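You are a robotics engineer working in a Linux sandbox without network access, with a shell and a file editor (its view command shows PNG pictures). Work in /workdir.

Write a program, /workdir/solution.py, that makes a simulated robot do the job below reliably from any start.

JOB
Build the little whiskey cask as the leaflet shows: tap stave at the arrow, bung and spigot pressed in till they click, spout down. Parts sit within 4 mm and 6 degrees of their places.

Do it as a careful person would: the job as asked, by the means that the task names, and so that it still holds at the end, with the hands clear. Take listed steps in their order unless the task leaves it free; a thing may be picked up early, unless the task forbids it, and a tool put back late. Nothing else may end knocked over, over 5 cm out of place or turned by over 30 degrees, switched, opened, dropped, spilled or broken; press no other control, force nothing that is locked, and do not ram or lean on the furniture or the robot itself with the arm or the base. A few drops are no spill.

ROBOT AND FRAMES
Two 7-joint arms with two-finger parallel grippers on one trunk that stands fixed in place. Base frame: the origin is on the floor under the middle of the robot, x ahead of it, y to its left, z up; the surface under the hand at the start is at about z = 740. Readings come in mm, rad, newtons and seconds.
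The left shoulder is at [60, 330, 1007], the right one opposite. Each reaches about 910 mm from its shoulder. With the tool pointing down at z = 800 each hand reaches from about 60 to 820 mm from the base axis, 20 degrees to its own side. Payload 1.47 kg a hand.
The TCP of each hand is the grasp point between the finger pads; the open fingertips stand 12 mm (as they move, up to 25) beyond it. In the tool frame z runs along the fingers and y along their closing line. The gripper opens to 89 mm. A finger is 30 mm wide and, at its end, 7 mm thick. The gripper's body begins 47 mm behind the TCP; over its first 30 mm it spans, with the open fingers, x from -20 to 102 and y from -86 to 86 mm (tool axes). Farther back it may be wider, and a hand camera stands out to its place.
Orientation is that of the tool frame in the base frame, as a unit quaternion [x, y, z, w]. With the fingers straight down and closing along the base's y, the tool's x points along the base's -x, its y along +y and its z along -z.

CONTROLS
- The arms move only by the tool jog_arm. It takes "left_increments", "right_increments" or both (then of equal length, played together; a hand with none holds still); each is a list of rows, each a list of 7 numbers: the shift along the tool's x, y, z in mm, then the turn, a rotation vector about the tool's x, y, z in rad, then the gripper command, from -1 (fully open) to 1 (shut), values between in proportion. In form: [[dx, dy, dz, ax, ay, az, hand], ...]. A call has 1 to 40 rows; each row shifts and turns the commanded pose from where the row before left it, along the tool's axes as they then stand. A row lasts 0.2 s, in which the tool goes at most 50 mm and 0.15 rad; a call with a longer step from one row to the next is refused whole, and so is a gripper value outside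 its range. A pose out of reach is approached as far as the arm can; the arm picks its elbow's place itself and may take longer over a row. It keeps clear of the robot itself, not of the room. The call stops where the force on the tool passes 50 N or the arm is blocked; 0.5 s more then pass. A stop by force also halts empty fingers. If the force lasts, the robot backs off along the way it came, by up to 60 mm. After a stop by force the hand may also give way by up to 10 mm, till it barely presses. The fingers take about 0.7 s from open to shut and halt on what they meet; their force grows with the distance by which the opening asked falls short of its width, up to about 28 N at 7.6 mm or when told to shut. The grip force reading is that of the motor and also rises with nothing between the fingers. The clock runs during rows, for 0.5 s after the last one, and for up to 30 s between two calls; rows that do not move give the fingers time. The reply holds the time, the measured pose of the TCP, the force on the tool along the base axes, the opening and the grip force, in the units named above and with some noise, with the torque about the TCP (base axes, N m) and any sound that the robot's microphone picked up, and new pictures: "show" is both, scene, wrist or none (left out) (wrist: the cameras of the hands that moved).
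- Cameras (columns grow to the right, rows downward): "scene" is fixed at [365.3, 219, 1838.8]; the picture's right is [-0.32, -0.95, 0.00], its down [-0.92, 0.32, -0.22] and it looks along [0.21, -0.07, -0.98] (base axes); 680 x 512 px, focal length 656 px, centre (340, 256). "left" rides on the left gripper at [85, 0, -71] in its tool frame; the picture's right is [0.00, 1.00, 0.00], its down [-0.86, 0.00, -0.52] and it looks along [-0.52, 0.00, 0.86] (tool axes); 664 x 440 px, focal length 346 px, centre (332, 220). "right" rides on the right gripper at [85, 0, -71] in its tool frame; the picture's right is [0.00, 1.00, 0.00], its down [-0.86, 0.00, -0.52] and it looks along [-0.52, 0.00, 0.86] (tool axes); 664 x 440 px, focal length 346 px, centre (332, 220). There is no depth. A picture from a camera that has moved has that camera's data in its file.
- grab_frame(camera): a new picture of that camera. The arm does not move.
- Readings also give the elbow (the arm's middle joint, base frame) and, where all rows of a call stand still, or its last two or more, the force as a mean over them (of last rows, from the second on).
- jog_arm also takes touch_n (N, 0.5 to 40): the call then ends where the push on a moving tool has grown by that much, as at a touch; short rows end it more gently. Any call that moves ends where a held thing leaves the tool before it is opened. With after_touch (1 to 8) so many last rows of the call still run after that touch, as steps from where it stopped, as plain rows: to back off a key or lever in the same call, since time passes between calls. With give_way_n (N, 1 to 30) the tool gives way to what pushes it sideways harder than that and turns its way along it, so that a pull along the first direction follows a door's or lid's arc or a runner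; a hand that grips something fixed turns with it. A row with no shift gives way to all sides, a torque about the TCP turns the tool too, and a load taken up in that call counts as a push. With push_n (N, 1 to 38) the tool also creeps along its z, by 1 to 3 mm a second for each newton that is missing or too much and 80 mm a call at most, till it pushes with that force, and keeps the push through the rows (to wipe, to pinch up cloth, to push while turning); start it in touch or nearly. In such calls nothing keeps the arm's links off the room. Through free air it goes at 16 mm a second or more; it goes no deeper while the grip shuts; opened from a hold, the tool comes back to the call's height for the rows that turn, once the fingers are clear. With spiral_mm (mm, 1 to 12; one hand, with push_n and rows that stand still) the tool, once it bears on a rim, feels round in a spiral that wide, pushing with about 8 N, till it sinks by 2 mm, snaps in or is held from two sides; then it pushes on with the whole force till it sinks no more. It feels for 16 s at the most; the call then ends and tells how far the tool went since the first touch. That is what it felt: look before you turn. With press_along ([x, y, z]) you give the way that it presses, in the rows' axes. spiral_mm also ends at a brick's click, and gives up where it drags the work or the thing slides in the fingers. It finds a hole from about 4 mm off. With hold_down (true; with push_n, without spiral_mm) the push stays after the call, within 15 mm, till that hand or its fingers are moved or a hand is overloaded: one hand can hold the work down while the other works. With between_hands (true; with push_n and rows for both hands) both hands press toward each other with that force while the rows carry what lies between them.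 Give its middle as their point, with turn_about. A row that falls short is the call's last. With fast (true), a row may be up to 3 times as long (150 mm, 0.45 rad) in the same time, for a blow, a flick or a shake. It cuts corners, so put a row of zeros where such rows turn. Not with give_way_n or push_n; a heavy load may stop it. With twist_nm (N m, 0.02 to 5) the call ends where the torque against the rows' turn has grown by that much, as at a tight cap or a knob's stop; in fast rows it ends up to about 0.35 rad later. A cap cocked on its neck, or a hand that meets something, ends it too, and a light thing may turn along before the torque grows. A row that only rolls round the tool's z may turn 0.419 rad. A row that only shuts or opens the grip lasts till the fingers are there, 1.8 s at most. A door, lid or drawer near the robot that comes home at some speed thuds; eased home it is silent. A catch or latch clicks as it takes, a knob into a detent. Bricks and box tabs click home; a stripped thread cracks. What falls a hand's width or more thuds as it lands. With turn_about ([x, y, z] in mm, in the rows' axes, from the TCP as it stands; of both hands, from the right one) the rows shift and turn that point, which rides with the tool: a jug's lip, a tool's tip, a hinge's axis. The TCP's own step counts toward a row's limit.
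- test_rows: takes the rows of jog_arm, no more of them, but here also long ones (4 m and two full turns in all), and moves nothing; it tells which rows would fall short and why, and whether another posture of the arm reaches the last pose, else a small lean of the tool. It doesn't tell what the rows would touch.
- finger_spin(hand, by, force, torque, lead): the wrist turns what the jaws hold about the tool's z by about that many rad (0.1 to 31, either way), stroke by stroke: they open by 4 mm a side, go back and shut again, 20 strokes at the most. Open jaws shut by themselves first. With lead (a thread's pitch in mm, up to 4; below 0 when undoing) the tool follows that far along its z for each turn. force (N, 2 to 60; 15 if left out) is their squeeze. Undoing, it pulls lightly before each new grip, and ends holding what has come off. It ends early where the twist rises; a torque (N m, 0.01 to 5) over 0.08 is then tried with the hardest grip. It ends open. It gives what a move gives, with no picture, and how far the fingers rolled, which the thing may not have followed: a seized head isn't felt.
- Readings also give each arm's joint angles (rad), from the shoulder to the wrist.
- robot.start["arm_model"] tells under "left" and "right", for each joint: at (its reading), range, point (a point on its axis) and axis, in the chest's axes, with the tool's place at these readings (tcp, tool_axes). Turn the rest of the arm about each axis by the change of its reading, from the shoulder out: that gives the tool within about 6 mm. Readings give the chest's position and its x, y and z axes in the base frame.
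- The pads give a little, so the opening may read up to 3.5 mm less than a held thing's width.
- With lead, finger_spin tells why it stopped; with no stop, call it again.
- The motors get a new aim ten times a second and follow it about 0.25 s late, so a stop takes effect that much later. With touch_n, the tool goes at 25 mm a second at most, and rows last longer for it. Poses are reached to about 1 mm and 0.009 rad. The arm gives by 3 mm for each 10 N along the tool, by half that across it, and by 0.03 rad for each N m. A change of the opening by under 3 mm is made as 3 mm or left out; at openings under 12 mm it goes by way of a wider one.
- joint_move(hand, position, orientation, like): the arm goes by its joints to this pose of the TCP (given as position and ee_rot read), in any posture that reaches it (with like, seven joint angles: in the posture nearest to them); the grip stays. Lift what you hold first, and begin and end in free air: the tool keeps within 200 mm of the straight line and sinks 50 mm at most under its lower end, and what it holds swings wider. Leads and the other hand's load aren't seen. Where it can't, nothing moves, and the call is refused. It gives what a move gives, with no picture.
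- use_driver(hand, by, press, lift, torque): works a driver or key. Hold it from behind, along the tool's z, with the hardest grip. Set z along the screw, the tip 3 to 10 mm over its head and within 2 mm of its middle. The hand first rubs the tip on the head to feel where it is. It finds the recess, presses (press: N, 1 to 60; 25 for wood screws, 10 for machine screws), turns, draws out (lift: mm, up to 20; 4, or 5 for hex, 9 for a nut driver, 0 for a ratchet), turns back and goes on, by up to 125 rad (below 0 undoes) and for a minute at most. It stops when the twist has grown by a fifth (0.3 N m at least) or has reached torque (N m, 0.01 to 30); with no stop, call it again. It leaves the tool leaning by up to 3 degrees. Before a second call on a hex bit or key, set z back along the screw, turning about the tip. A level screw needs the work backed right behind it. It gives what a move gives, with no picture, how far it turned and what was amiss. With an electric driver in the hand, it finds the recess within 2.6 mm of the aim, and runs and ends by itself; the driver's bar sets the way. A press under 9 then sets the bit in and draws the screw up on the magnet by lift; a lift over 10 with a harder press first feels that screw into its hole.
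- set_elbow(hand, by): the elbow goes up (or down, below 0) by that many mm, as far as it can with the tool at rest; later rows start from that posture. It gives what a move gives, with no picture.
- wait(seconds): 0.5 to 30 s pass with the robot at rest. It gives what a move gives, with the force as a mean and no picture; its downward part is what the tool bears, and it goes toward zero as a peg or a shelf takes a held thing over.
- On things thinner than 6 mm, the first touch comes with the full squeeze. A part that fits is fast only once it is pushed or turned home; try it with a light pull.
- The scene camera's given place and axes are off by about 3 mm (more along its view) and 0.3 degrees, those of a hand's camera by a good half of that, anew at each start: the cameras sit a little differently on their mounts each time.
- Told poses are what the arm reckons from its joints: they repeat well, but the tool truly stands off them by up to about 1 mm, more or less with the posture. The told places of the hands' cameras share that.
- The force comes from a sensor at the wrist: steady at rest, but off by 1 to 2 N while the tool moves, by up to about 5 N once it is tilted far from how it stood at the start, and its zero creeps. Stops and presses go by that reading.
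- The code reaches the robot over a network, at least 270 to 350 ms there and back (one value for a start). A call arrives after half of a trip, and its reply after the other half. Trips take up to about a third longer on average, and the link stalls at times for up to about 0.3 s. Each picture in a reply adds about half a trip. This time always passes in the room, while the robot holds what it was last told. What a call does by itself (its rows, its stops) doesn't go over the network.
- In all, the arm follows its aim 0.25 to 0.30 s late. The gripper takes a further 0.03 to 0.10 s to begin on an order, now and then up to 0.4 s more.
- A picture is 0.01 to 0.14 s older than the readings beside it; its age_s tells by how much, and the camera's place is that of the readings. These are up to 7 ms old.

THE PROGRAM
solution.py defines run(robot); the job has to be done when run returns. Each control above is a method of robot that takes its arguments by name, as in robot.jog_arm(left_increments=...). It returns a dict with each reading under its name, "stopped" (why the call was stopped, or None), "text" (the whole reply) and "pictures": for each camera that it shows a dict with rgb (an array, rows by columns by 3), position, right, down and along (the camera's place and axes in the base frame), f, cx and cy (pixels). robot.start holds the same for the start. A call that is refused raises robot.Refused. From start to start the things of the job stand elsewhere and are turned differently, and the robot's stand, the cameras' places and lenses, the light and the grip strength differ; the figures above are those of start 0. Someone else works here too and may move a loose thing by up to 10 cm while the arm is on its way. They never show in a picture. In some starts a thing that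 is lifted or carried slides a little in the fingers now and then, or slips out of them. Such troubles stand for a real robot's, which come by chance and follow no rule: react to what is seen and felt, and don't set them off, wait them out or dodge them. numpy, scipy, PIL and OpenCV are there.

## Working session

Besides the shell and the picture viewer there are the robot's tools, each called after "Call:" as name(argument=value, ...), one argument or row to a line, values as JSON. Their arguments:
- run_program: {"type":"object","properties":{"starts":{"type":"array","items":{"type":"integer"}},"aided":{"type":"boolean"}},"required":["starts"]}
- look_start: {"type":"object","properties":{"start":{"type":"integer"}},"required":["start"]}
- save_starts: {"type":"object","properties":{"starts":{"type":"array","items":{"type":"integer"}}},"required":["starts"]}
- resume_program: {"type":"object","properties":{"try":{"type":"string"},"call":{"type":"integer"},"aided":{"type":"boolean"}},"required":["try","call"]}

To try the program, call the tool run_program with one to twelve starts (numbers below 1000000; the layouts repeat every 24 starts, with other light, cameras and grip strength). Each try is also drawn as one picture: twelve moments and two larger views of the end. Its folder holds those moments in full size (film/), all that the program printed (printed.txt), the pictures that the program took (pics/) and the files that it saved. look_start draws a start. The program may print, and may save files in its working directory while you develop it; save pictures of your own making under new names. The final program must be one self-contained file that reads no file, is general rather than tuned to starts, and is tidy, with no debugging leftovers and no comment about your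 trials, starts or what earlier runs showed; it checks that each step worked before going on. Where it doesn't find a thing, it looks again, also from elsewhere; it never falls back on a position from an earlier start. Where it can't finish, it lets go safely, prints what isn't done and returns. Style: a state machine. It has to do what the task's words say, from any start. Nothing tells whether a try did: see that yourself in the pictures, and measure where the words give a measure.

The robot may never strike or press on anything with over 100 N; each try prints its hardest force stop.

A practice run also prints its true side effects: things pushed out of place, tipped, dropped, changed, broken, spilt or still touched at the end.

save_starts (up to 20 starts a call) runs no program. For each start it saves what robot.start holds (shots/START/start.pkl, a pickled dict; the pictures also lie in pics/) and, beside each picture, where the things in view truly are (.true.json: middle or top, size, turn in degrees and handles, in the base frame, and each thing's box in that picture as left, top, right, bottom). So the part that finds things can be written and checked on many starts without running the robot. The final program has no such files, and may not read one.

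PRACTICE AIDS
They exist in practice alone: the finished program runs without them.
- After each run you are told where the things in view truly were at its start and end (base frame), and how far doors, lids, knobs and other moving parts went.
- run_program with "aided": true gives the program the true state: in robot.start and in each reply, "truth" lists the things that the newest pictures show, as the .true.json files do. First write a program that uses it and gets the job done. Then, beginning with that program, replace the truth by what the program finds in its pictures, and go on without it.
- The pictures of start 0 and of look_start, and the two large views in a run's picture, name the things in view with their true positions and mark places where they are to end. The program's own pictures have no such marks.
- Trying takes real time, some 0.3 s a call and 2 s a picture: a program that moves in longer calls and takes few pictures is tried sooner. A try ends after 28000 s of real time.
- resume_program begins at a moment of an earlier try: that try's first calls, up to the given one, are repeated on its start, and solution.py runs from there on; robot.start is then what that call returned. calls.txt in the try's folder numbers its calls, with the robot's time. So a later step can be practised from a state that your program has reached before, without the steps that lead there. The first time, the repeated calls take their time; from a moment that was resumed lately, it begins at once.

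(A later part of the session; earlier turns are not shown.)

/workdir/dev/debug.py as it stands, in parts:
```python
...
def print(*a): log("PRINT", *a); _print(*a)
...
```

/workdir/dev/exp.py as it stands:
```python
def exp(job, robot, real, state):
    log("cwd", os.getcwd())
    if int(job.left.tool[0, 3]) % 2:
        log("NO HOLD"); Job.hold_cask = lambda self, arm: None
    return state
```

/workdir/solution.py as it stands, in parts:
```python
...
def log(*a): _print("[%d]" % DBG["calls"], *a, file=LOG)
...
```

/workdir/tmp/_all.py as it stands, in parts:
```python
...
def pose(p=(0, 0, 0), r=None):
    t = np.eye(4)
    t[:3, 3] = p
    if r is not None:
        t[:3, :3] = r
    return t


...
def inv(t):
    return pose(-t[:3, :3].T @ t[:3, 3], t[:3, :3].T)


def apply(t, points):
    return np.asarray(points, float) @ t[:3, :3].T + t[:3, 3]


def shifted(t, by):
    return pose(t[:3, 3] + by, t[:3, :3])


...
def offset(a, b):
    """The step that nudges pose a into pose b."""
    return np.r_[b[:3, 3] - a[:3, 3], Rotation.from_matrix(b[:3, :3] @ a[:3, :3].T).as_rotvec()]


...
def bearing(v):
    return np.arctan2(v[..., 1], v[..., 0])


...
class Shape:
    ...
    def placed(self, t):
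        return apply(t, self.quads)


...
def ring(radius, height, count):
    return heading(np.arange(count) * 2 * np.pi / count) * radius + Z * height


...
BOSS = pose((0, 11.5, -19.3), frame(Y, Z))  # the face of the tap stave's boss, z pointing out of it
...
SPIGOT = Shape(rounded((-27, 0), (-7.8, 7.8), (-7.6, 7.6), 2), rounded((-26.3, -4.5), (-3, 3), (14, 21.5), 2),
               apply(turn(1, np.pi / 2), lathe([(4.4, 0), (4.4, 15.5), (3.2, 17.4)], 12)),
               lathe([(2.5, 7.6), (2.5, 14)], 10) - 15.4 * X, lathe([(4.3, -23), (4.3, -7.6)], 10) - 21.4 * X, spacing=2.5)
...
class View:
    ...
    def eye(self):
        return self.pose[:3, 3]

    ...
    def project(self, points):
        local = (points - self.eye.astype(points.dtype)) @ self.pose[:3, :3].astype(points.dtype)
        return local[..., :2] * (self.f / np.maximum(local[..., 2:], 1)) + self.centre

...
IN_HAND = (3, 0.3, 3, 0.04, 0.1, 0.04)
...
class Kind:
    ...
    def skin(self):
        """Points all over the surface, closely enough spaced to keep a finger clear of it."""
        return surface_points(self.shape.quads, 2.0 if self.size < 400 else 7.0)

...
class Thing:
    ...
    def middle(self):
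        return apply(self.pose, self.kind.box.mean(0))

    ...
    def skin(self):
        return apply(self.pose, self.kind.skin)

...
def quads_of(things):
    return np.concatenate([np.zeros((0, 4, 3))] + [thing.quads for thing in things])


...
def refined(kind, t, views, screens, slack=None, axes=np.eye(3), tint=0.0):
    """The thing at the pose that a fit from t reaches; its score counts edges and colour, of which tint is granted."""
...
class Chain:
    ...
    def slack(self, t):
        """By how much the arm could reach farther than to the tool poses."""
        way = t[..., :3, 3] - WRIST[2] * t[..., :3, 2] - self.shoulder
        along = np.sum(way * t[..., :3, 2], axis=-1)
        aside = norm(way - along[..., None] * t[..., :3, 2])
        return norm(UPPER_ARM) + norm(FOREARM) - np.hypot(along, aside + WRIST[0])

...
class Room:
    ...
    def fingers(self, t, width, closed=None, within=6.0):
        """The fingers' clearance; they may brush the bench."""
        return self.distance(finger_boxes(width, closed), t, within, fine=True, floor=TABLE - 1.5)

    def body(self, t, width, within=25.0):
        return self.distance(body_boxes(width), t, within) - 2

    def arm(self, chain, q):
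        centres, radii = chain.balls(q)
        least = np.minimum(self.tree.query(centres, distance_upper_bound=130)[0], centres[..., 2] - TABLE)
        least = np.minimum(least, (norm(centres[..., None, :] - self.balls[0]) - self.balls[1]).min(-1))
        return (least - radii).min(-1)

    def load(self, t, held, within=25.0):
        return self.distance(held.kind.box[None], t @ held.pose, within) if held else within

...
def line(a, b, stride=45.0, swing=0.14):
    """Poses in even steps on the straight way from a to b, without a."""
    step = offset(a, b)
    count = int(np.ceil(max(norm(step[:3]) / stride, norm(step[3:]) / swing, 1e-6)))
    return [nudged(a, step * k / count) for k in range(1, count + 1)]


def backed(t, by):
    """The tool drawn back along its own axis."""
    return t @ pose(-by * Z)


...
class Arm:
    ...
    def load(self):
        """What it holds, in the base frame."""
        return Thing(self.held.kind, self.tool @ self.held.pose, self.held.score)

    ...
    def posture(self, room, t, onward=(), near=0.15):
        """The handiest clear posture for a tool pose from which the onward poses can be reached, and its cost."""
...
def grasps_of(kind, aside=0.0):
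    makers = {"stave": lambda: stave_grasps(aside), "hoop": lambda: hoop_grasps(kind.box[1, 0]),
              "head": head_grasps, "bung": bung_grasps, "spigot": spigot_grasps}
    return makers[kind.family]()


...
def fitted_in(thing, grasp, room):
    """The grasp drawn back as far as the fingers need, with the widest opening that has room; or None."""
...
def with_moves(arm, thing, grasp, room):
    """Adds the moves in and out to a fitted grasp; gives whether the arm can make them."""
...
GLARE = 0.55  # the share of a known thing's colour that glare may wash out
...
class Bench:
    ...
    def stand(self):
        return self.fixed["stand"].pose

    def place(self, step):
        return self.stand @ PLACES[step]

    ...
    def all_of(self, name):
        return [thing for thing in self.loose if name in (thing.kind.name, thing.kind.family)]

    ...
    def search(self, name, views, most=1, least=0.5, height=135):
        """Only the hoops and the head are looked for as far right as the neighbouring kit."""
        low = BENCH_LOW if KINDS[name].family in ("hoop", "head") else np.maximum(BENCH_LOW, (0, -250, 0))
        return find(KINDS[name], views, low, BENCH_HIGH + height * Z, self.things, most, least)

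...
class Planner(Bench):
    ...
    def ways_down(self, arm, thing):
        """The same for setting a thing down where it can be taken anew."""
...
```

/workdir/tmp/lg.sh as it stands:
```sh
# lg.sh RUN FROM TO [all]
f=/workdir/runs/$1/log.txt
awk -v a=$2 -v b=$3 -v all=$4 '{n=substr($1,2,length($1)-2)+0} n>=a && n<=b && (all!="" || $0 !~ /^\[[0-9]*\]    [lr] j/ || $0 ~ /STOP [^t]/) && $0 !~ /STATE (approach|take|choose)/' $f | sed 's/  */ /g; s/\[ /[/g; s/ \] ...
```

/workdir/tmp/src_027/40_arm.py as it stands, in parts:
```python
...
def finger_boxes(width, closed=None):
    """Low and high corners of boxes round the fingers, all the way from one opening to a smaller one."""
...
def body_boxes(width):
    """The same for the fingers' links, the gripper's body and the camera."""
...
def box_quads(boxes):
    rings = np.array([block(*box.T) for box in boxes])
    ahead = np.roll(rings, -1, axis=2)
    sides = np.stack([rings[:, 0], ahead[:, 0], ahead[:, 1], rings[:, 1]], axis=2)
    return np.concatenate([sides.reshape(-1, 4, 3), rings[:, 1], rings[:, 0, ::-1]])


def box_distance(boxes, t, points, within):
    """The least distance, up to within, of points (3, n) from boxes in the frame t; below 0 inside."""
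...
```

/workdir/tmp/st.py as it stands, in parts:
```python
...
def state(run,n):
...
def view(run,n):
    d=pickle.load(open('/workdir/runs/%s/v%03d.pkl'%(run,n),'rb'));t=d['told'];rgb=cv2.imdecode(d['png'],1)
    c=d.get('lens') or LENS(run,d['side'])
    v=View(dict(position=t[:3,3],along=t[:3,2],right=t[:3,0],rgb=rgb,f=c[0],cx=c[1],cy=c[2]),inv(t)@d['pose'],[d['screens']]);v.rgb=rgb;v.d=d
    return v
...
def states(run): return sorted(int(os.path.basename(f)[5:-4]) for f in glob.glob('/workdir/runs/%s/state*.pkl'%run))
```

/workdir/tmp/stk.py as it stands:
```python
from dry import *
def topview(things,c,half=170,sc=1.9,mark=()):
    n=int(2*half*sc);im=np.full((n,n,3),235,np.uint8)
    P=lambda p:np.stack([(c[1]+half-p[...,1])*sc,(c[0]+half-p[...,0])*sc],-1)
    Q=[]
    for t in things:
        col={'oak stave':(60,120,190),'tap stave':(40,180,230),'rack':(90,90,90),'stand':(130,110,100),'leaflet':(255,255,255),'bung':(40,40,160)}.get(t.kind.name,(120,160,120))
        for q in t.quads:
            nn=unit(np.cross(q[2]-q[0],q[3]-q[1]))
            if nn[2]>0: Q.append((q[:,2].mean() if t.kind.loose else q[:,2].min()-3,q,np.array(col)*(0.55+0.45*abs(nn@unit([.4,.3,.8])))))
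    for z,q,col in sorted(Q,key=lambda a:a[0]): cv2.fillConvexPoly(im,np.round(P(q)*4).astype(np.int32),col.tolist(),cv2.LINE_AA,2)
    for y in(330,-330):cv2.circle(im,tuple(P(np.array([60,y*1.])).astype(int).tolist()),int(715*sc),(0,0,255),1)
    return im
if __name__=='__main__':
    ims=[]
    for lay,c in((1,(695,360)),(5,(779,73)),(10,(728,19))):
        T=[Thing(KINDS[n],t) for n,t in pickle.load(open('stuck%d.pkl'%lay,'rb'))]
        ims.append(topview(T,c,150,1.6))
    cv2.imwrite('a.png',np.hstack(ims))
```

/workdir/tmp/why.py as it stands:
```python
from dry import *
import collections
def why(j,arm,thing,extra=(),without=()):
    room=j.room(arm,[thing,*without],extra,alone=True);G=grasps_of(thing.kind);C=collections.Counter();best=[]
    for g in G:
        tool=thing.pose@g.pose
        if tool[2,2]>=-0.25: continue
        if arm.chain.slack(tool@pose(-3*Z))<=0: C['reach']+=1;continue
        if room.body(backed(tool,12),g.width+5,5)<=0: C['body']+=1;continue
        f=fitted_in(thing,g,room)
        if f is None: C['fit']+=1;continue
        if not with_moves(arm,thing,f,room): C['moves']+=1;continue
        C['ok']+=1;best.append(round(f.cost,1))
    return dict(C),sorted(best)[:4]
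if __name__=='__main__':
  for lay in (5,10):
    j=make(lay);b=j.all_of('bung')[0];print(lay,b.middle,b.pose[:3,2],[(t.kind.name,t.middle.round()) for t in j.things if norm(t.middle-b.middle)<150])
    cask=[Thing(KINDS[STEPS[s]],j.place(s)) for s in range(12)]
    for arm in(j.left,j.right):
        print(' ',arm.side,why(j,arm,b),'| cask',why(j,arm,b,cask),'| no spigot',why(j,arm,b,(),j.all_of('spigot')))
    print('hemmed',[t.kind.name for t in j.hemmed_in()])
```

```bash
cd /workdir; W=175 bash tmp/lg.sh 027_start440 798 875 all | grep -v "jog_ [12] \[" | head -75
```

```text
[798] l jog_ 6 [599.5 313.8 867.4] w 25.2 F [0.1 0.7 0.2] t 1397.9 stops so far=1, the hardest at 50 N
[801] l jog_ 9 [572.4 388.3 856.7] w 88.8 F [0.6 0.6 0.2] t 1402.7 stops so far=1, the hardest at 50 N
[802] refit spigot True 0.68 [571.5 343.6 759.5] tilt 54.8 [0.4 -0.4 0.1 -0.4 -1.3 3.1] ERR [1.5 1.6 0.5]
[802] TAKE left spigot [572. 344. 759.] tilt 55 cost 2.6 final 1 width 15.6 open 31.6 at [-27.4 0. 22.8] way [0.41 0. -0.91] down 31
[806] l jog_ 8 T [570.1 349.7 791.4] w 31.5 F [0.5 0.6 -0.1] t 1411.9 stops so far=1, the hardest at 50 N
[806] feel left -0.1
[808] l jog_ 6 [570. 363.2 812.8] w 15.9 F [0.8 0.4 -0.6] t 1415.6 stops so far=1, the hardest at 50 N
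[809] STATE set_spigot built 13 real 2316
[811] l join 0 [480.7 23. 925.2] w 15.9 F [0.4 0.7 -0.7] t 1420.0 stops so far=1, the hardest at 50 N
[812] l join 0 [481.3 23.2 854.8] w 15.9 F [0.3 0.6 -0.7] t 1421.3 stops so far=1, the hardest at 50 N
[814] load 0.62 [-0.6 0. 0.9 1.1 3.2 -0.3] ERR [2.1 0.6 -0.7]
[814] sighted True [-0.8 0.3 -0.3 0. 0. -0.]
[815] l jog_ 4 [504.6 21.6 831.9] w 15.9 F [0.2 0.5 -0.6] t 1424.7 stops so far=1, the hardest at 50 N
[819] load 0.65 [0.2 -0. -0.4 0.5 1. 0.] ERR [2.4 0.9 -0.1]
[819] sighted True [0.1 -0.5 -0.1 0. 0. -0.]
[822] l jog_ 11 T [510.4 20.6 832.7] w 15.9 F [-0.2 0.6 -0.6] t 1431.9 STOP touch stops so far=1, the hardest at 50 N
[822] feel left 17.9
[824] l jog_ 11 T [510.9 20.9 833.3] w 15.9 F [0. 0.5 -0.6] t 1434.7 STOP touch stops so far=1, the hardest at 50 N
[824] feel left 17.4
[826] l jog_ 11 T [510.7 22.2 833.] w 15.9 F [-0.3 0.4 -0.5] t 1437.6 STOP touch stops so far=1, the hardest at 50 N
[826] feel left 17.7
[830] l jog_ 11 T [510.8 22.3 832.2] w 15.9 F [-0.3 0.6 -0.3] t 1442.6 STOP touch stops so far=1, the hardest at 50 N
[830] feel left 17.7
[832] l jog_ 11 T [510.1 20.6 829.8] w 15.9 F [-0.2 0.3 -1.] t 1445.4 STOP touch stops so far=1, the hardest at 50 N
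[832] feel left 18.2
[836] l jog_ 11 T [510.4 19.1 831.9] w 15.9 F [-0.2 0.6 0.] t 1450.4 STOP touch stops so far=1, the hardest at 50 N
[836] feel left 17.8
[838] l jog_ 11 T [510.7 19.5 833.1] w 15.9 F [-0.5 0.7 -0.4] t 1453.3 STOP touch stops so far=1, the hardest at 50 N
[838] feel left 17.5
[841] l jog_ 11 T [511. 20.5 834.4] w 15.9 F [0. 0.6 -0.3] t 1457.1 STOP touch stops so far=1, the hardest at 50 N
[841] feel left 17.3
[844] l jog_ 11 T [511.1 22.3 834.5] w 15.9 F [0. 0.4 -0.7] t 1461.0 STOP touch stops so far=1, the hardest at 50 N
[844] feel left 17.3
[848] l jog_ 11 T [510.8 23.4 832.8] w 15.9 F [-0.1 0.6 -0.2] t 1466.0 STOP touch stops so far=1, the hardest at 50 N
[848] feel left 17.7
[852] l jog_ 11 T [510.8 22.9 831.] w 15.9 F [0.1 0.6 -0.5] t 1470.9 STOP touch stops so far=1, the hardest at 50 N
[852] feel left 17.7
[854] l jog_ 11 T [510.5 21.3 829.5] w 15.9 F [0. 0.4 -0.6] t 1473.7 STOP touch stops so far=1, the hardest at 50 N
[854] feel left 17.9
[858] l jog_ 11 T [510.2 19.9 829.4] w 15.9 F [0.2 0.4 -0.4] t 1478.7 STOP touch stops so far=1, the hardest at 50 N
[858] feel left 18.0
[862] l jog_ 11 T [510.5 18.6 830.9] w 15.9 F [0.1 0.6 -0.4] t 1483.6 STOP touch stops so far=1, the hardest at 50 N
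[862] feel left 17.6
[864] l jog_ 11 T [510.3 18.1 832.3] w 15.9 F [0. 0.8 -0.5] t 1486.4 STOP touch stops so far=1, the hardest at 50 N
[864] feel left 17.8
[868] l jog_ 11 T [511. 19.1 835.3] w 15.9 F [0. 0.9 -0.5] t 1491.4 STOP touch stops so far=1, the hardest at 50 N
[868] feel left 17.2
[868] PRINT set_spigot: the spigot doesn't find its hole
[868] STATE recover built 13 real 2454
[869] l jog_ 36 [483.1 23.8 854.3] w 15.9 F [0.7 0.7 -0.6] t 1499.7 stops so far=1, the hardest at 50 N
[869] STATE set_spigot built 13 real 2464
[870] PRINT set_spigot: there is no way on with the spigot as it is held
[870] STATE recover built 13 real 2465
[870] STATE set_spigot built 13 real 2465
[871] PRINT set_spigot: there is no way on with the spigot as it is held
[871] STATE recover built 13 real 2467
[871] STATE set_down built 13 real 2467
[873] l join 0 [483.3 24.3 925.1] w 15.9 F [0.7 0.6 -0.5] t 1504.4 stops so far=1, the hardest at 50 N
[874] l join 0 [569.7 268.6 849.1] w 0.0 F [1.3 4.1 -0.7] t 1506.5 STOP the held thing left the tool; the commanded pose is now the stops so far=1, the hardest at 50 N
[874] PRINT set_down: the spigot slipped out of the left hand
[874] STATE recover built 13 real 2474
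[874] STATE survey built 13 real 2474
[875] l join 0 [419.8 430.2 1030.1] w 0.0 F [0.9 0.4 -0.2] t 1510.1 stops so far=1, the hardest at 50 N
```

```bash
cd /workdir; ls runs/027_start440/ | grep -E "^[dv]8[0-7]" | tr '\n' ' '; grep -n "load\|sighted" dev/debug.py | head; ls runs/027_start440/pics | tail -3; ls runs/027_start440/film
```

```text
d802_refit.jpg d814_load.jpg d819_load.jpg v800.pkl v802.pkl v810.pkl v813.pkl v814.pkl v818.pkl v819.pkl v870.pkl v871.pkl v872.pkl v877.pkl v879.pkl 65:@wrap(Bench, "check_load")
70:        log("load %.2f" % arm.held.score, deg(offset(before, arm.held.pose)), terr(arm.load)); overlay("load", views, [arm.load])
89:@wrap(Job, "sighted")
91:    m = old(self, shape, t, views, *a, **k); log("sighted", m is not SAME, deg(offset(t, m @ t))); return m
124:    state, DBG["calls"], d, arms, fixed, loose, built = pickle.load(open(name, "rb"))
138:        CONF["resume"] = min(files, key=lambda f: abs(pickle.load(open(f, "rb"))[2]["reading"]["t"] - start["t"]))
142:        robot.start = start = {**pickle.load(open(CONF["resume"], "rb"))[2]["reading"], "pictures": {s: dict(position=np.zeros(3), along=Z, right=X) for s in ("left", "right")}}
990_left.png
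992_left.json
992_left.png
00_0s.png
01_75s.png
02_159s.png
03_249s.png
04_414s.png
05_632s.png
06_877s.png
07_1139s.png
08_1403s.png
09_1768s.png
10_2193s.png
11_2682s.png
```

```bash
cd /workdir/tmp; cat > t12.py <<'E'
from st import *
run='027_start440'
j,st=state(run,809)
print(j.stand.round(2), j.place(13)[:3,3].round(1), j.built[0].pose[:3,3].round(1))
ims=[]
for n in (818,819,871,872):
    v=view(run,n);c=v.project(j.place(13)[:3,3][None])[0].astype(int);print(n,v.d['side'],v.eye.round(),c)
    im=v.rgb[...,::-1].copy() if 0 else v.rgb.copy()
    x0,y0=np.clip(c-60,0,(664-120,440-120))
    im=cv2.resize(im[y0:y0+120,x0:x0+120],None,fx=4,fy=4,interpolation=cv2.INTER_CUBIC)
    for p in v.project(apply(j.built[0].pose@BOSS,np.r_[ring(11,0,16),ring(4.9,0,8)])): cv2.circle(im,tuple(((p-(x0,y0)+.5)*4).astype(int).tolist()),1,(0,255,0),-1)
    ims.append(im)
cv2.imwrite('a.png',np.vstack([np.hstack(ims[:2]),np.hstack(ims[2:])])[...,::-1])
E
timeout 100 python3 t12.py; grep -E "CONFIRM 0|CONFIRM 1 |CONFIRM 7|CONFIRM 12|CONFIRM 11|CONFIRM 8" ../runs/027_start440/log.txt | cut -c1-150
```

```text
[[ -1.    -0.09   0.   615.85]
 [  0.09  -1.     0.    11.33]
 [  0.     0.     1.   740.  ]
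 [  0.     0.     0.     1.  ]] [553.5  16.7 807.2] [564.9  15.7 826.5]
818 right [ 487. -310.  940.] [344 165]
819 left [559.  20. 925.] [339 169]
871 right [ 487. -310.  940.] [344 165]
872 right [ 487. -310.  940.] [344 165]
[71] CONFIRM 0 ok ERR [1.4 0.9 0.5] stand ERR [ 1.4  0.4 -0.2]
[107] CONFIRM 1 ok ERR [0.7 1.4 0.5] stand ERR [ 1.4  0.4 -0.2]
[551] CONFIRM 7 ok ERR [0.9 0.5 0.5] stand ERR [ 1.4  0.4 -0.2]
[584] CONFIRM 8 ok ERR [ 0.9  0.3 -0.4] stand ERR [ 1.4  0.4 -0.2]
[709] CONFIRM 11 ok ERR [ 0.9 -0.7 -0.9] stand ERR [ 1.4  0.4 -0.2]
[744] CONFIRM 12 ok ERR [ 0.9 -1.7 -6.2] stand ERR [ 1.4  0.4 -0.2]
```

View /workdir/tmp/a.png

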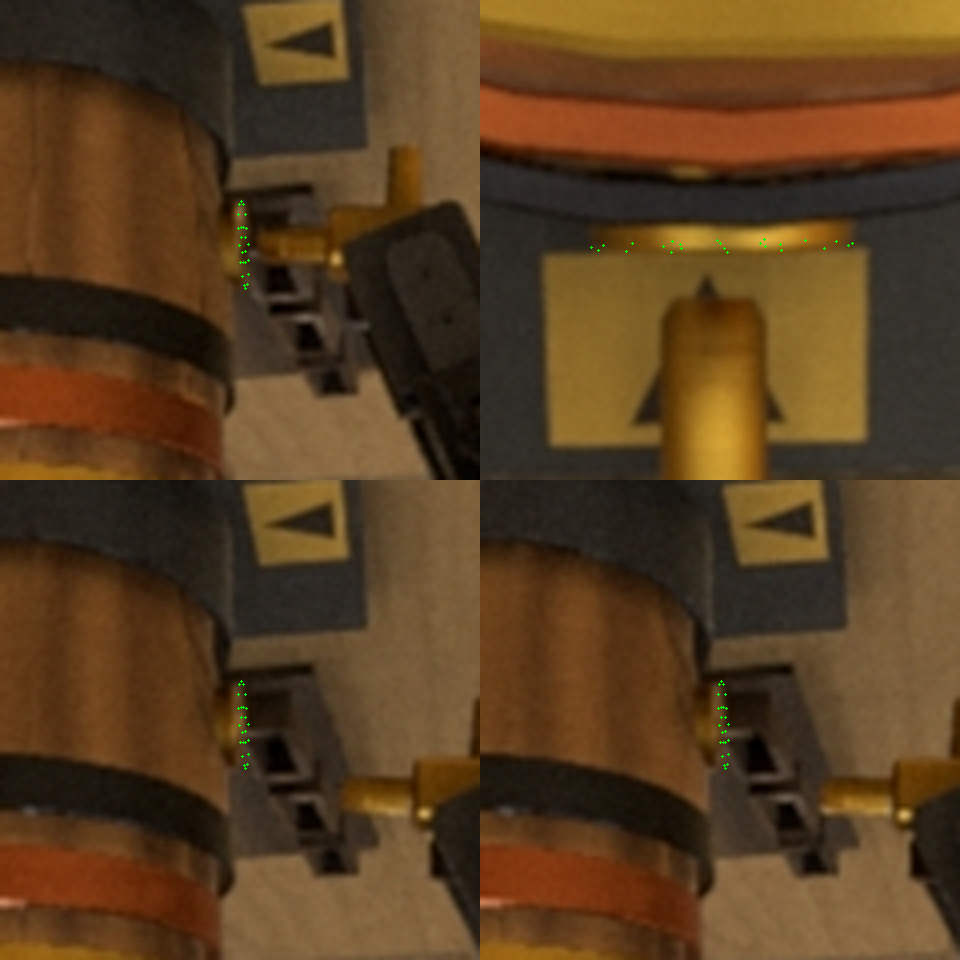

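```bash
cd /workdir/tmp; sed -n 100,134p ../src/40_arm.py; cat > t13.py <<'E'
from st import *
run='027_start440'
j,st=state(run,809)
v=view(run,819);w=view(run,818)
tool=v.d['told']@inv(j.left.camera);print(tool.round(2))
way=j.place(13)[:3,0]
for d in (0,4.3,12,22):
    t=shifted(tool,d*way)
    print(d,{k:(round(box_distance(body_boxes(16),t,th.skin.T,40),1),round(box_distance(finger_boxes(16),t,th.skin.T,40),1)) for k,th in [*j.built.items(),*j.fixed.items()] if k in(0,8,10,11,12,'stand')})
im=w.rgb.copy()
for q in apply(tool,box_quads(body_boxes(16))):
    cv2.polylines(im,[w.project(q).round().astype(np.int32)],True,(0,255,0),1)
cv2.imwrite('a.png',cv2.resize(np.vstack([w.rgb,im])[...,::-1],None,fx=1.3,fy=1.3))
E
timeout 100 python3 t13.py
```

```text
    """How far the fingertips stand beyond the TCP."""
    return np.sqrt(57 ** 2 - (width / 2 - 8.3) ** 2) - 32


def both_sides(boxes):
    boxes = np.array(boxes, float)
    return np.concatenate([boxes, np.sort(boxes * np.array([1, -1, 1])[:, None], axis=2)]).transpose(0, 2, 1)


def finger_boxes(width, closed=None):
    """Low and high corners of boxes round the fingers, all the way from one opening to a smaller one."""
    closed = width if closed is None else closed
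    inner, outer, tip, back = closed / 2, width / 2, fingertip(closed), fingertip(width)
    return both_sides([[(-15.6, 15.6), (inner, outer + 7), (back - 40, tip)],
                       [(-8, 8), (inner + 2, outer + 13), (back - 45, tip - 9)],
                       [(-12, 12), (inner + 1, outer + 18), (back - 57, tip - 37)]])


def body_boxes(width):
    """The same for the fingers' links, the gripper's body and the camera."""
    tip, span = fingertip(width), 51.5 + 0.39 * width
    links = both_sides([[(-16, 16), (width / 2, (span + width / 2 + 18) / 2), (-90, tip - 52)],
                        [(-16, 16), (width / 2, span), (-95, -27 - 0.33 * width)]])
    return np.concatenate([links, np.array([[(-26, 26), (-51, 51), (-95, -47)], [(-38, 38), (-51, 51), (-155, -85)],
                                            [(-57, -30), (-18, 18), (-119, -79)], [(68, 112), (-17, 17), (-102, -62)],
                                            [(30, 85), (-10, 10), (-130, -80)]]).transpose(0, 2, 1)])


def box_quads(boxes):
    rings = np.array([block(*box.T) for box in boxes])
    ahead = np.roll(rings, -1, axis=2)
    sides = np.stack([rings[:, 0], ahead[:, 0], ahead[:, 1], rings[:, 1]], axis=2)
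    return np.concatenate([sides.reshape(-1, 4, 3), rings[:, 1], rings[:, 0, ::-1]])


[[  0.93  -0.1    0.35 506.52]
 [ -0.09  -0.99  -0.05  22.39]
 [  0.35   0.02  -0.94 832.69]
 [  0.     0.     0.     1.  ]]
0 {0: (np.float64(30.0), np.float64(23.8)), 8: (np.float64(40.0), np.float64(31.1)), 10: (np.float64(29.8), np.float64(40.0)), 11: (np.float64(23.5), np.float64(40.0)), 12: (np.float64(17.1), np.float64(40.0)), 'stand': (np.float64(40.0), np.float64(40.0))}
4.3 {0: (np.float64(28.5), np.float64(19.5)), 8: (np.float64(40.0), np.float64(27.1)), 10: (np.float64(28.3), np.float64(40.0)), 11: (np.float64(21.8), np.float64(40.0)), 12: (np.float64(13.4), np.float64(40.0)), 'stand': (np.float64(40.0), np.float64(40.0))}
12 {0: (np.float64(26.1), np.float64(11.8)), 8: (np.float64(36.8), np.float64(19.9)), 10: (np.float64(26.9), np.float64(40.0)), 11: (np.float64(19.1), np.float64(40.0)), 12: (np.float64(8.1), np.float64(40.0)), 'stand': (np.float64(40.0), np.float64(36.6))}
22 {0: (np.float64(25.4), np.float64(2.0)), 8: (np.float64(28.5), np.float64(10.7)), 10: (np.float64(25.0), np.float64(32.8)), 11: (np.float64(15.6), np.float64(40.0)), 12: (np.float64(4.0), np.float64(40.0)), 'stand': (np.float64(40.0), np.float64(33.0))}
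```

View /workdir/tmp/a.png

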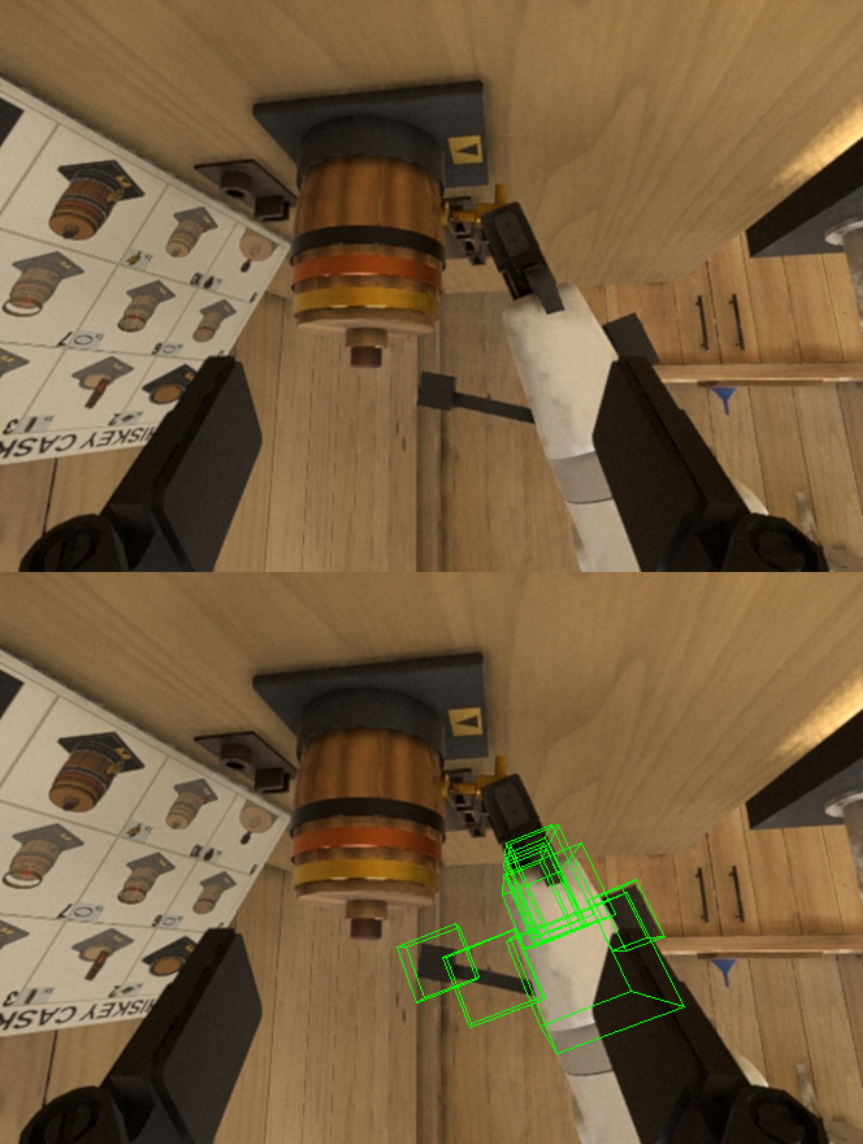

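```bash
cd /workdir; cat > tmp/sp.py <<'E'
import re,glob,sys
for f in sorted(glob.glob('/workdir/runs/02[3-9]_*/log.txt')+glob.glob('/workdir/runs/03*/log.txt')):
    on=False;s=''
    for l in open(f):
        if 'STATE' in l: 
            on='set_spigot' in l
            if on: s+=' |'
        if on:
            m=re.search(r'feel left (\S+)',l)
            if m: s+=' '+m[1]
            m=re.search(r'load (\S+) .*ERR (.*)',l)
            if m: e=re.sub(' +',' ',m[2])
            m=re.search(r'sighted (\w+) \[(.{0,16})',l)
            if m: s+=' '+m[1][0]+e
            if 'poke' in l: on=False
    if s: print(f.split('/')[3][1:].replace('_start',':'),s[:150])
E
python3 tmp/sp.py | sed 's/| [TF]\[[^]]*\]/|/g'
```

```text
23:336  | T[-1.8 -1.1 -0.2] -0.9 9.7
23:338  | T[ 0.9 -1.2 -0.6] 11.2 -0.4 9.3
23:341  | T[ 0.4 5.6 -1.8] 0.7 | F[ 1.2 2.7 -0.6] 1.5 9.3
23:343  | T[ 0.6 -1.4 -0.2] -0.4 9.2
23:346  | T[ 0.9 -0.4 0.5] 1.2 10.3
23:347  | T[-0.2 0.5 0. ] 0.4 10.2
23:349  | T[ 0.1 -0.4 0.6] 14.2 1.3 10.1 | T[ 1.3 -0.2 -0.2] 0.5 9.9 | T[-0.2 0.3 1.2] 15.1 0.6 9.8 | T[1.1 2.
23:352  | T[-0. -1.3 2.1] 18.0 17.9 17.5 17.8 17.6 17.6 15.4 17.0 15.3 17.8 18.2 18.2 17.7 17.8 16.9 2.2 10.5 | T[ 3.6 -1. 
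24:364  | T[-0.1 0. 0.4] 1.3
24:368  | T[-1.2 -1.3 -0.1] 13.3 -0.6
24:372  | T[-0.3 -1.5 0.2] 13.2 0.6
24:374  | T[0. 0.3 0.7] 13.6 0.6
24:376  | T[0.5 1.9 0.4] 1.1
24:377  | T[ 0.1 -2.4 0.9] 14.4 0.3
25:387  | T[ 1.3 -1.6 1.1] 14.2 1.4
25:393  | T[-0.3 1. 0.2] 0.6
25:402  | T[-0.8 -1. 0.1] 11.8 -0.5
25:405  | T[1.9 0.5 0.1] 11.6 1.4
25:406  | T[-0.3 1.1 -0.2] 0.6
25:407  | T[-1.9 1.9 -0.2] 0.6
26:408  | T[-1.2 1.1 -0.1] 11.6 -0.5
26:409  | T[1.3 0.3 1.2] 14.6 1.8
26:410  | T[-0.3 -0.7 -0.5] 0.4
26:411  | T[0.1 1.9 0.8] 5.1
26:412  | T[ 0.4 -0.6 -0.4] 1.2
26:417  | T[ 1.7 -0.6 -0.8] 12.8 0.1
26:427  | T[-1.4 -0.8 0.9] 12.6 11.0
26:428  | T[-0.3 -1.3 1. ] 16.5 3.5
26:429  | T[ 0.3 -0.6 0.1] 12.3 0.6
26:430  | T[-1.1 0.6 -0. ] -1.0
27:437  | T[ 2.4 2.1 -0.6] -0.0 | T[ 2.7 0.7 -0.1] 2.9
27:438  | T[0.1 1.2 0.2] 0.7
27:439  | F[-2.4 -2.5 0. ] 1.1
27:440  | T[ 2.4 0.9 -0.1] 17.9 17.4 17.7 17.7 18.2 17.8 17.5 17.3 17.3 17.7 17.7 17.9 18.0 17.6 17.8 17.2 | |
27:442  | T[1.1 1.4 1.7] 11.7 0.0
27:443  | T[ 0.9 -1.8 0.3] 13.0 0.6
27:444  | T[ 0.6 -1.5 0.6] 14.2 1.3
27:445  | T[ 0.1 2. -0.7] 0.0
27:446  | T[ 0.8 -0.5 0.2] 0.2
27:447  | F[-2. -1.2 -0.5] 0.6
27:450  | T[ 1.7 1.3 -0. ] 2.8
27:455  | T[ 0.2 -1.2 0.2] 0.7
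```

```bash
cd /workdir/tmp; ls ../runs/027_start440 | grep -E "state08[0-9]"| tr '\n' ' '; cat > t14.py <<'E'
from st import *
run='027_start440'
j,st=state(run,869)
ims=[];held=j.left.held
t819=view(run,819).d['told']@inv(j.left.camera)
for n,tool in ((818,t819),(870,j.left.tool)):
    v=view(run,n);t=tool@held.pose;c=v.project(t[:3,3][None])[0].astype(int)
    x0,y0=np.clip(c-40,0,(664-80,440-80))
    im=cv2.resize(v.rgb[y0:y0+80,x0:x0+80],None,fx=6,fy=6,interpolation=cv2.INTER_CUBIC);raw=im.copy()
    for q in SPIGOT.placed(t): cv2.polylines(im,[((v.project(q)-(x0,y0)+.5)*6).astype(np.int32)],True,(0,255,0),1)
    for q in apply(tool,box_quads(finger_boxes(16)[:1])): cv2.polylines(im,[((v.project(q)-(x0,y0)+.5)*6).astype(np.int32)],True,(0,255,255),1)
    ims.append(np.hstack([raw,im]))
    r=refined(held.kind,t,[v],quads_of(j.things),IN_HAND,tool[:3,:3],GLARE);print(n,r.score,offset(t,r.pose).round(2))
cv2.imwrite('a.png',np.vstack(ims)[...,::-1])
E
timeout 100 python3 t14.py
```

```text
state0809.pkl state0868.pkl state0869.pkl state0870.pkl state0871.pkl state0874.pkl state0899.pkl 818 0.5811204490080536 [ 0.45 -0.03  0.07 -0.   -0.02 -0.01]
870 0.5215467343601473 [ 2.21 -0.19 -2.81 -0.    0.06 -0.01]
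```

View /workdir/tmp/a.png

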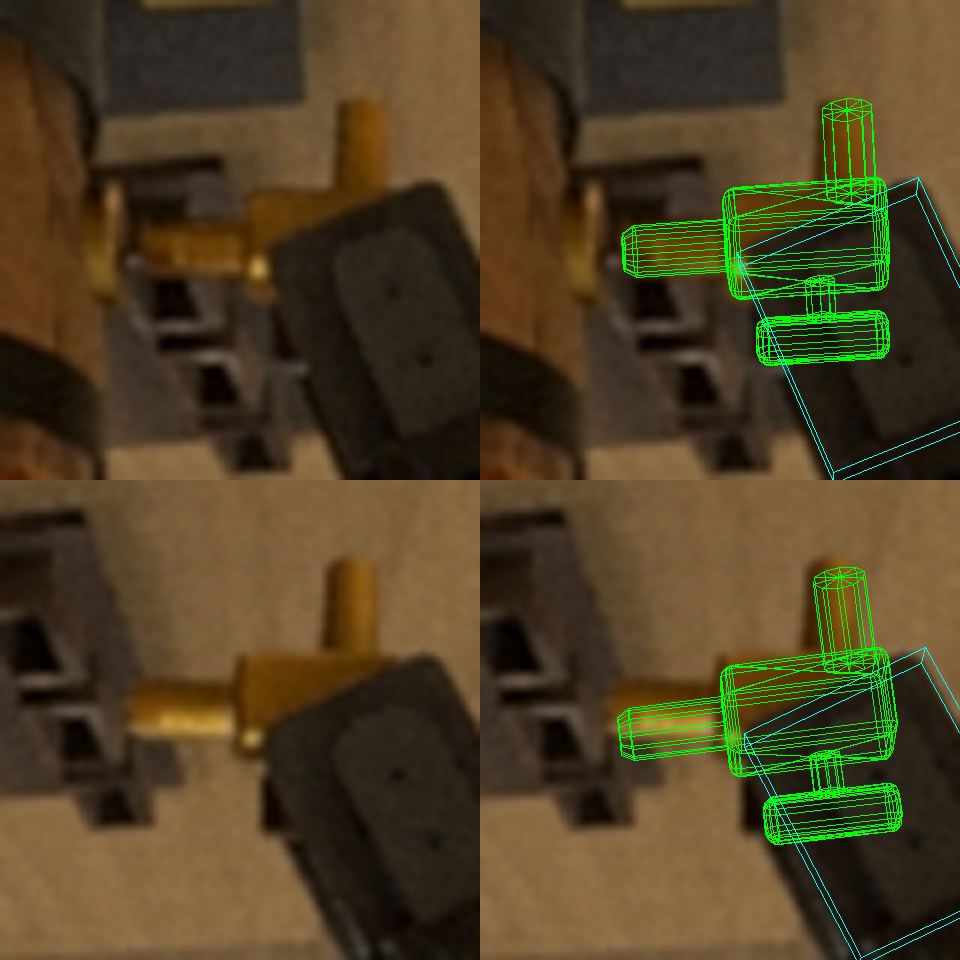

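```bash
cd /workdir/tmp; cat > t15.py <<'E'
from st import *
import json
ims=[]
for run in ('027_start440','027_start450','027_start437','027_start447'):
    f=sorted(glob.glob('/workdir/runs/%s/pics/*scene*.png'%run)) or sorted(glob.glob('/workdir/shots/%d/pics/*scene*.png'%(int(run[-3:])%24)))
    f=f[0];c=json.load(open(f[:-4]+'.json'));im=cv2.imread(f)
    j,_=state(run,states(run)[2]);print(run,f,j.fixed['leaflet'].pose[:3,3].round())
    xs,ys=np.meshgrid(np.arange(1200,0,-4.),np.arange(900,-900,-4.),indexing='ij')
    P=np.stack([xs,ys,0*xs+740],-1)-c['position'];z=P@c['along']
    u=(P@c['right'])/z*c['f']+c['cx'];v=(P@c['down'])/z*c['f']+c['cy']
    o=cv2.remap(im,u.astype('f4'),v.astype('f4'),cv2.INTER_LINEAR)
    for y in (700,600,500): cv2.line(o,((900-y)//4,0),((900-y)//4,12),(0,255,0),1);cv2.line(o,((900-y)//4,240),((900-y)//4,299),(0,255,0),1)
    for x in (200,300): cv2.line(o,(0,(1200-x)//4),(449,(1200-x)//4),(0,255,0),1)
    ims.append(o)
cv2.imwrite('a.png',np.vstack([np.hstack(ims[:2]),np.hstack(ims[2:])]))
E
timeout 100 python3 t15.py; cat t8.py | head -30
```

```text
027_start440 /workdir/runs/027_start440/pics/000_scene.png [911.  13. 740.]
027_start450 /workdir/runs/027_start450/pics/000_scene.png [961. 110. 740.]
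027_start437 /workdir/runs/027_start437/pics/000_scene.png [919.  62. 740.]
027_start447 /workdir/runs/027_start447/pics/000_scene.png [913.  77. 740.]
from st import *
from stk import topview
from why import why
ims=[]
for arg in sys.argv[1:]:
    run,_,n=arg.partition(':')
    n=int(n) if n else states(run)[-3];j,st=state(run,n);S=j.all_of('stave');c=np.mean([t.middle for t in S],0)
    print(run,n,st,j.due,'rack',j.fixed['rack'].middle.round(),'leaf',j.fixed['leaflet'].pose[:3,3].round(),'strays',len(j.strays))
    for t in S: print('   ',t.middle.round(),'axis',t.pose[:3,2].round(2),'y',t.pose[:3,1].round(2),'%.2f'%t.score,why(j,j.left,t))
    ims.append(topview(j.things,c,190,1.5))
cv2.imwrite('a.png',np.hstack(ims))
```

View /workdir/tmp/a.png

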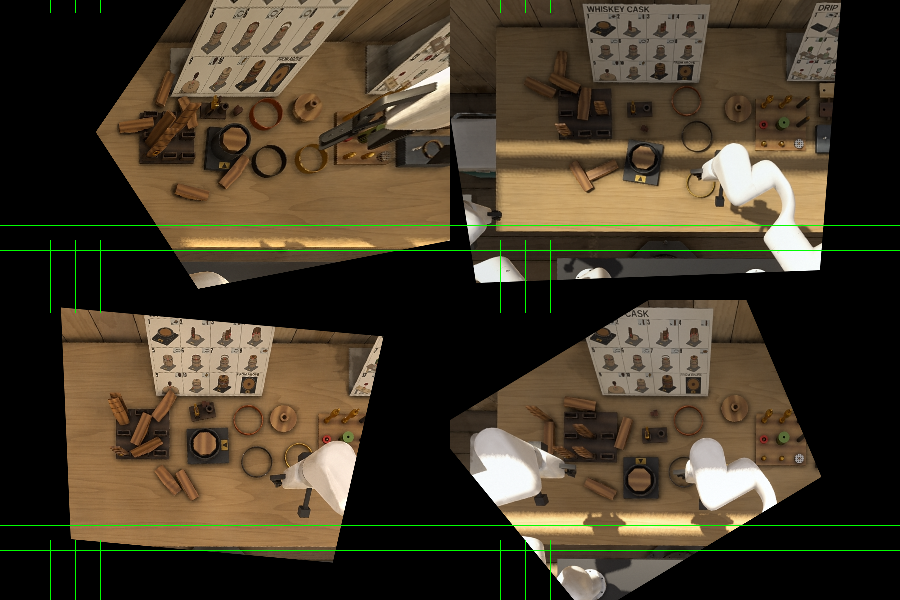

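```bash
cd /workdir/tmp; ls ../runs/027_start440 | grep -E "state09"| tr '\n' ' '; cat why.py; cat > t16.py <<'E'
from st import *
from why import why
run='027_start440'
for n in states(run):
  if 895<n<1000:
    j,st=state(run,n)
    if st!='choose': continue
    t=j.all_of('spigot')[0];arm=j.left
    seats=j.seats(t)
    print(n,t.middle.round(),t.pose[:3,:3].round(2).tolist(),len(seats),why(j,arm,t))
print([ (s[:3,3].round().tolist(),round(np.degrees(bearing(s[:3,0])))) for s in seats], j.fixed['holder'].middle)
E
timeout 300 python3 t16.py | cut -c1-400
```

```text
state0915.pkl state0929.pkl state0945.pkl state0959.pkl state0975.pkl state0990.pkl from dry import *
import collections
def why(j,arm,thing,extra=(),without=()):
    room=j.room(arm,[thing,*without],extra,alone=True);G=grasps_of(thing.kind);C=collections.Counter();best=[]
    for g in G:
        tool=thing.pose@g.pose
        if tool[2,2]>=-0.25: continue
        if arm.chain.slack(tool@pose(-3*Z))<=0: C['reach']+=1;continue
        if room.body(backed(tool,12),g.width+5,5)<=0: C['body']+=1;continue
        f=fitted_in(thing,g,room)
        if f is None: C['fit']+=1;continue
        if not with_moves(arm,thing,f,room): C['moves']+=1;continue
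        C['ok']+=1;best.append(round(f.cost,1))
    return dict(C),sorted(best)[:4]
if __name__=='__main__':
  for lay in (5,10):
    j=make(lay);b=j.all_of('bung')[0];print(lay,b.middle,b.pose[:3,2],[(t.kind.name,t.middle.round()) for t in j.things if norm(t.middle-b.middle)<150])
    cask=[Thing(KINDS[STEPS[s]],j.place(s)) for s in range(12)]
    for arm in(j.left,j.right):
        print(' ',arm.side,why(j,arm,b),'| cask',why(j,arm,b,cask),'| no spigot',why(j,arm,b,(),j.all_of('spigot')))
    print('hemmed',[t.kind.name for t in j.hemmed_in()])
899 [695. 405. 748.] [[-0.39, -0.0, 0.92], [0.92, 0.04, 0.39], [-0.04, 1.0, -0.01]] 5 ({'body': 3, 'fit': 1, 'ok': 4, 'reach': 6}, [np.float64(4.5), np.float64(4.8), np.float64(5.6), np.float64(5.6)])
915 [681. 436. 749.] [[-0.4, -0.04, 0.92], [0.92, -0.04, 0.4], [0.03, 1.0, 0.05]] 5 ({'body': 3, 'fit': 1, 'ok': 4, 'moves': 2, 'reach': 4}, [np.float64(4.2), np.float64(4.7), np.float64(5.6), np.float64(5.7)])
929 [667. 468. 748.] [[-0.4, -0.02, 0.91], [0.91, -0.02, 0.4], [0.01, 1.0, 0.03]] 5 ({'body': 3, 'fit': 1, 'ok': 4, 'moves': 2, 'reach': 4}, [np.float64(4.2), np.float64(4.8), np.float64(5.5), np.float64(5.6)])
945 [653. 500. 748.] [[-0.41, -0.01, 0.91], [0.91, -0.01, 0.41], [0.0, 1.0, 0.01]] 5 ({'body': 3, 'fit': 1, 'ok': 4, 'moves': 2, 'reach': 4}, [np.float64(4.2), np.float64(5.0), np.float64(5.4), np.float64(5.5)])
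959 [639. 532. 749.] [[-0.41, -0.03, 0.91], [0.91, -0.04, 0.4], [0.03, 1.0, 0.05]] 5 ({'body': 3, 'fit': 1, 'ok': 4, 'moves': 2, 'reach': 4}, [np.float64(4.2), np.float64(5.0), np.float64(5.8), np.float64(5.9)])
975 [624. 563. 748.] [[-0.42, -0.03, 0.91], [0.91, -0.03, 0.42], [0.01, 1.0, 0.04]] 5 ({'body': 3, 'fit': 1, 'ok': 4, 'moves': 2, 'reach': 4}, [np.float64(4.2), np.float64(5.1), np.float64(5.7), np.float64(5.9)])
990 [610. 594. 749.] [[-0.42, -0.03, 0.91], [0.91, -0.07, 0.42], [0.05, 1.0, 0.06]] 5 ({'body': 3, 'fit': 1, 'ok': 4, 'moves': 2, 'reach': 4}, [np.float64(4.2), np.float64(5.2), np.float64(6.0), np.float64(6.2)])
[([571.0, 338.0, 769.0], 90), ([651.0, 339.0, 769.0], 90), ([571.0, 277.0, 769.0], -90), ([651.0, 277.0, 769.0], -90), ([774.0, 16.0, 770.0], -33)] [758.7   54.15 753.5 ]
```

```bash
cd /workdir/tmp; cat > t17.py <<'E'
from st import *
run='027_start440'
j,st=state(run,929);thing=j.all_of('spigot')[0];arm=j.left
room=j.room(arm,[thing],alone=True);down=j.ways_down(arm,thing)
for g in grasps_of(thing.kind):
    tool=thing.pose@g.pose
    if tool[2,2]>=-0.25: continue
    f=fitted_in(thing,g,room)
    print('way',g.pose[:3,2].round(2),'x',g.pose[:3,0].round(2),'fit',f and (round(f.cost,1),round(f.width,1),f.pose[:3,3].round(1)),'moves',f and with_moves(arm,thing,f,room))
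    if f and g.pose[2,2]<-0.2:
      for _,poses in down:
        tools=[t@f.pose for t in poses]+[backed(poses[-1]@f.pose,50)]
        print('     ',poses[-1][:2,3].round(),tools[1][:3,2].round(2),'slack %.0f body %.1f fing %.1f'%(arm.chain.slack(np.array(tools)).min(),min(room.body(t,f.width+12,14) for t in tools),room.fingers(tools[-2],f.width+12,f.width,1)),arm.posture(room,tools[0],tools[1:],near=0.05)[1])
E
timeout 300 python3 t17.py | cut -c1-200 | sed 's/np.float64//g'
```

```text
way [ 0.   -0.38  0.92] x [ 0.   -0.92 -0.38] fit None moves None
way [ 0.   -0.38  0.92] x [0.   0.92 0.38] fit None moves None
way [ 0.   -0.71  0.71] x [ 0.   -0.71 -0.71] fit None moves None
way [ 0.   -0.71  0.71] x [0.   0.71 0.71] fit None moves None
way [ 0.   -0.92  0.38] x [ 0.   -0.38 -0.92] fit ((4.6), (44.4), array([-4.8, 20. , -8.3])) moves True
way [ 0.   -0.92  0.38] x [0.   0.38 0.92] fit ((4.6), (44.4), array([-4.8, 20. , -8.3])) moves True
way [ 0. -1.  0.] x [ 0. -0. -1.] fit ((4.0), (44.4), array([-4.8, 17.3, -0. ])) moves True
way [ 0. -1.  0.] x [0. 0. 1.] fit ((4.0), (44.4), array([-4.8, 17.3, -0. ])) moves True
way [ 0.   -0.92 -0.38] x [ 0.    0.38 -0.92] fit ((4.4), (44.4), array([-4.8, 19.2,  8. ])) moves False
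      [571. 338.] [ 0.92  0.   -0.38] slack 349 body -44.8 fing -5.4 inf
      [651. 339.] [ 0.92  0.   -0.38] slack 273 body -44.8 fing -5.4 inf
      [571. 277.] [-0.92 -0.   -0.38] slack -129 body -44.8 fing -5.4 inf
      [651. 277.] [-0.92 -0.   -0.38] slack -209 body -44.8 fing -5.4 inf
      [774.  16.] [-0.5  -0.78 -0.38] slack -160 body -44.2 fing -4.6 inf
way [ 0.   -0.92 -0.38] x [ 0.   -0.38  0.92] fit ((4.4), (44.4), array([-4.8, 19.2,  8. ])) moves False
      [571. 338.] [ 0.92  0.   -0.38] slack 349 body 12.0 fing -5.4 inf
      [651. 339.] [ 0.92  0.   -0.38] slack 273 body 9.8 fing -5.4 inf
      [571. 277.] [-0.92 -0.   -0.38] slack -129 body 6.9 fing -5.4 inf
      [651. 277.] [-0.92 -0.   -0.38] slack -209 body 7.3 fing -5.4 inf
      [774.  16.] [-0.5  -0.78 -0.38] slack -160 body -36.3 fing -4.6 inf
way [ 0.   -0.71 -0.71] x [ 0.    0.71 -0.71] fit None moves None
way [ 0.   -0.71 -0.71] x [ 0.   -0.71  0.71] fit None moves None
way [ 0.   -0.38 -0.92] x [ 0.    0.92 -0.38] fit None moves None
way [ 0.   -0.38 -0.92] x [ 0.   -0.92  0.38] fit None moves None
```

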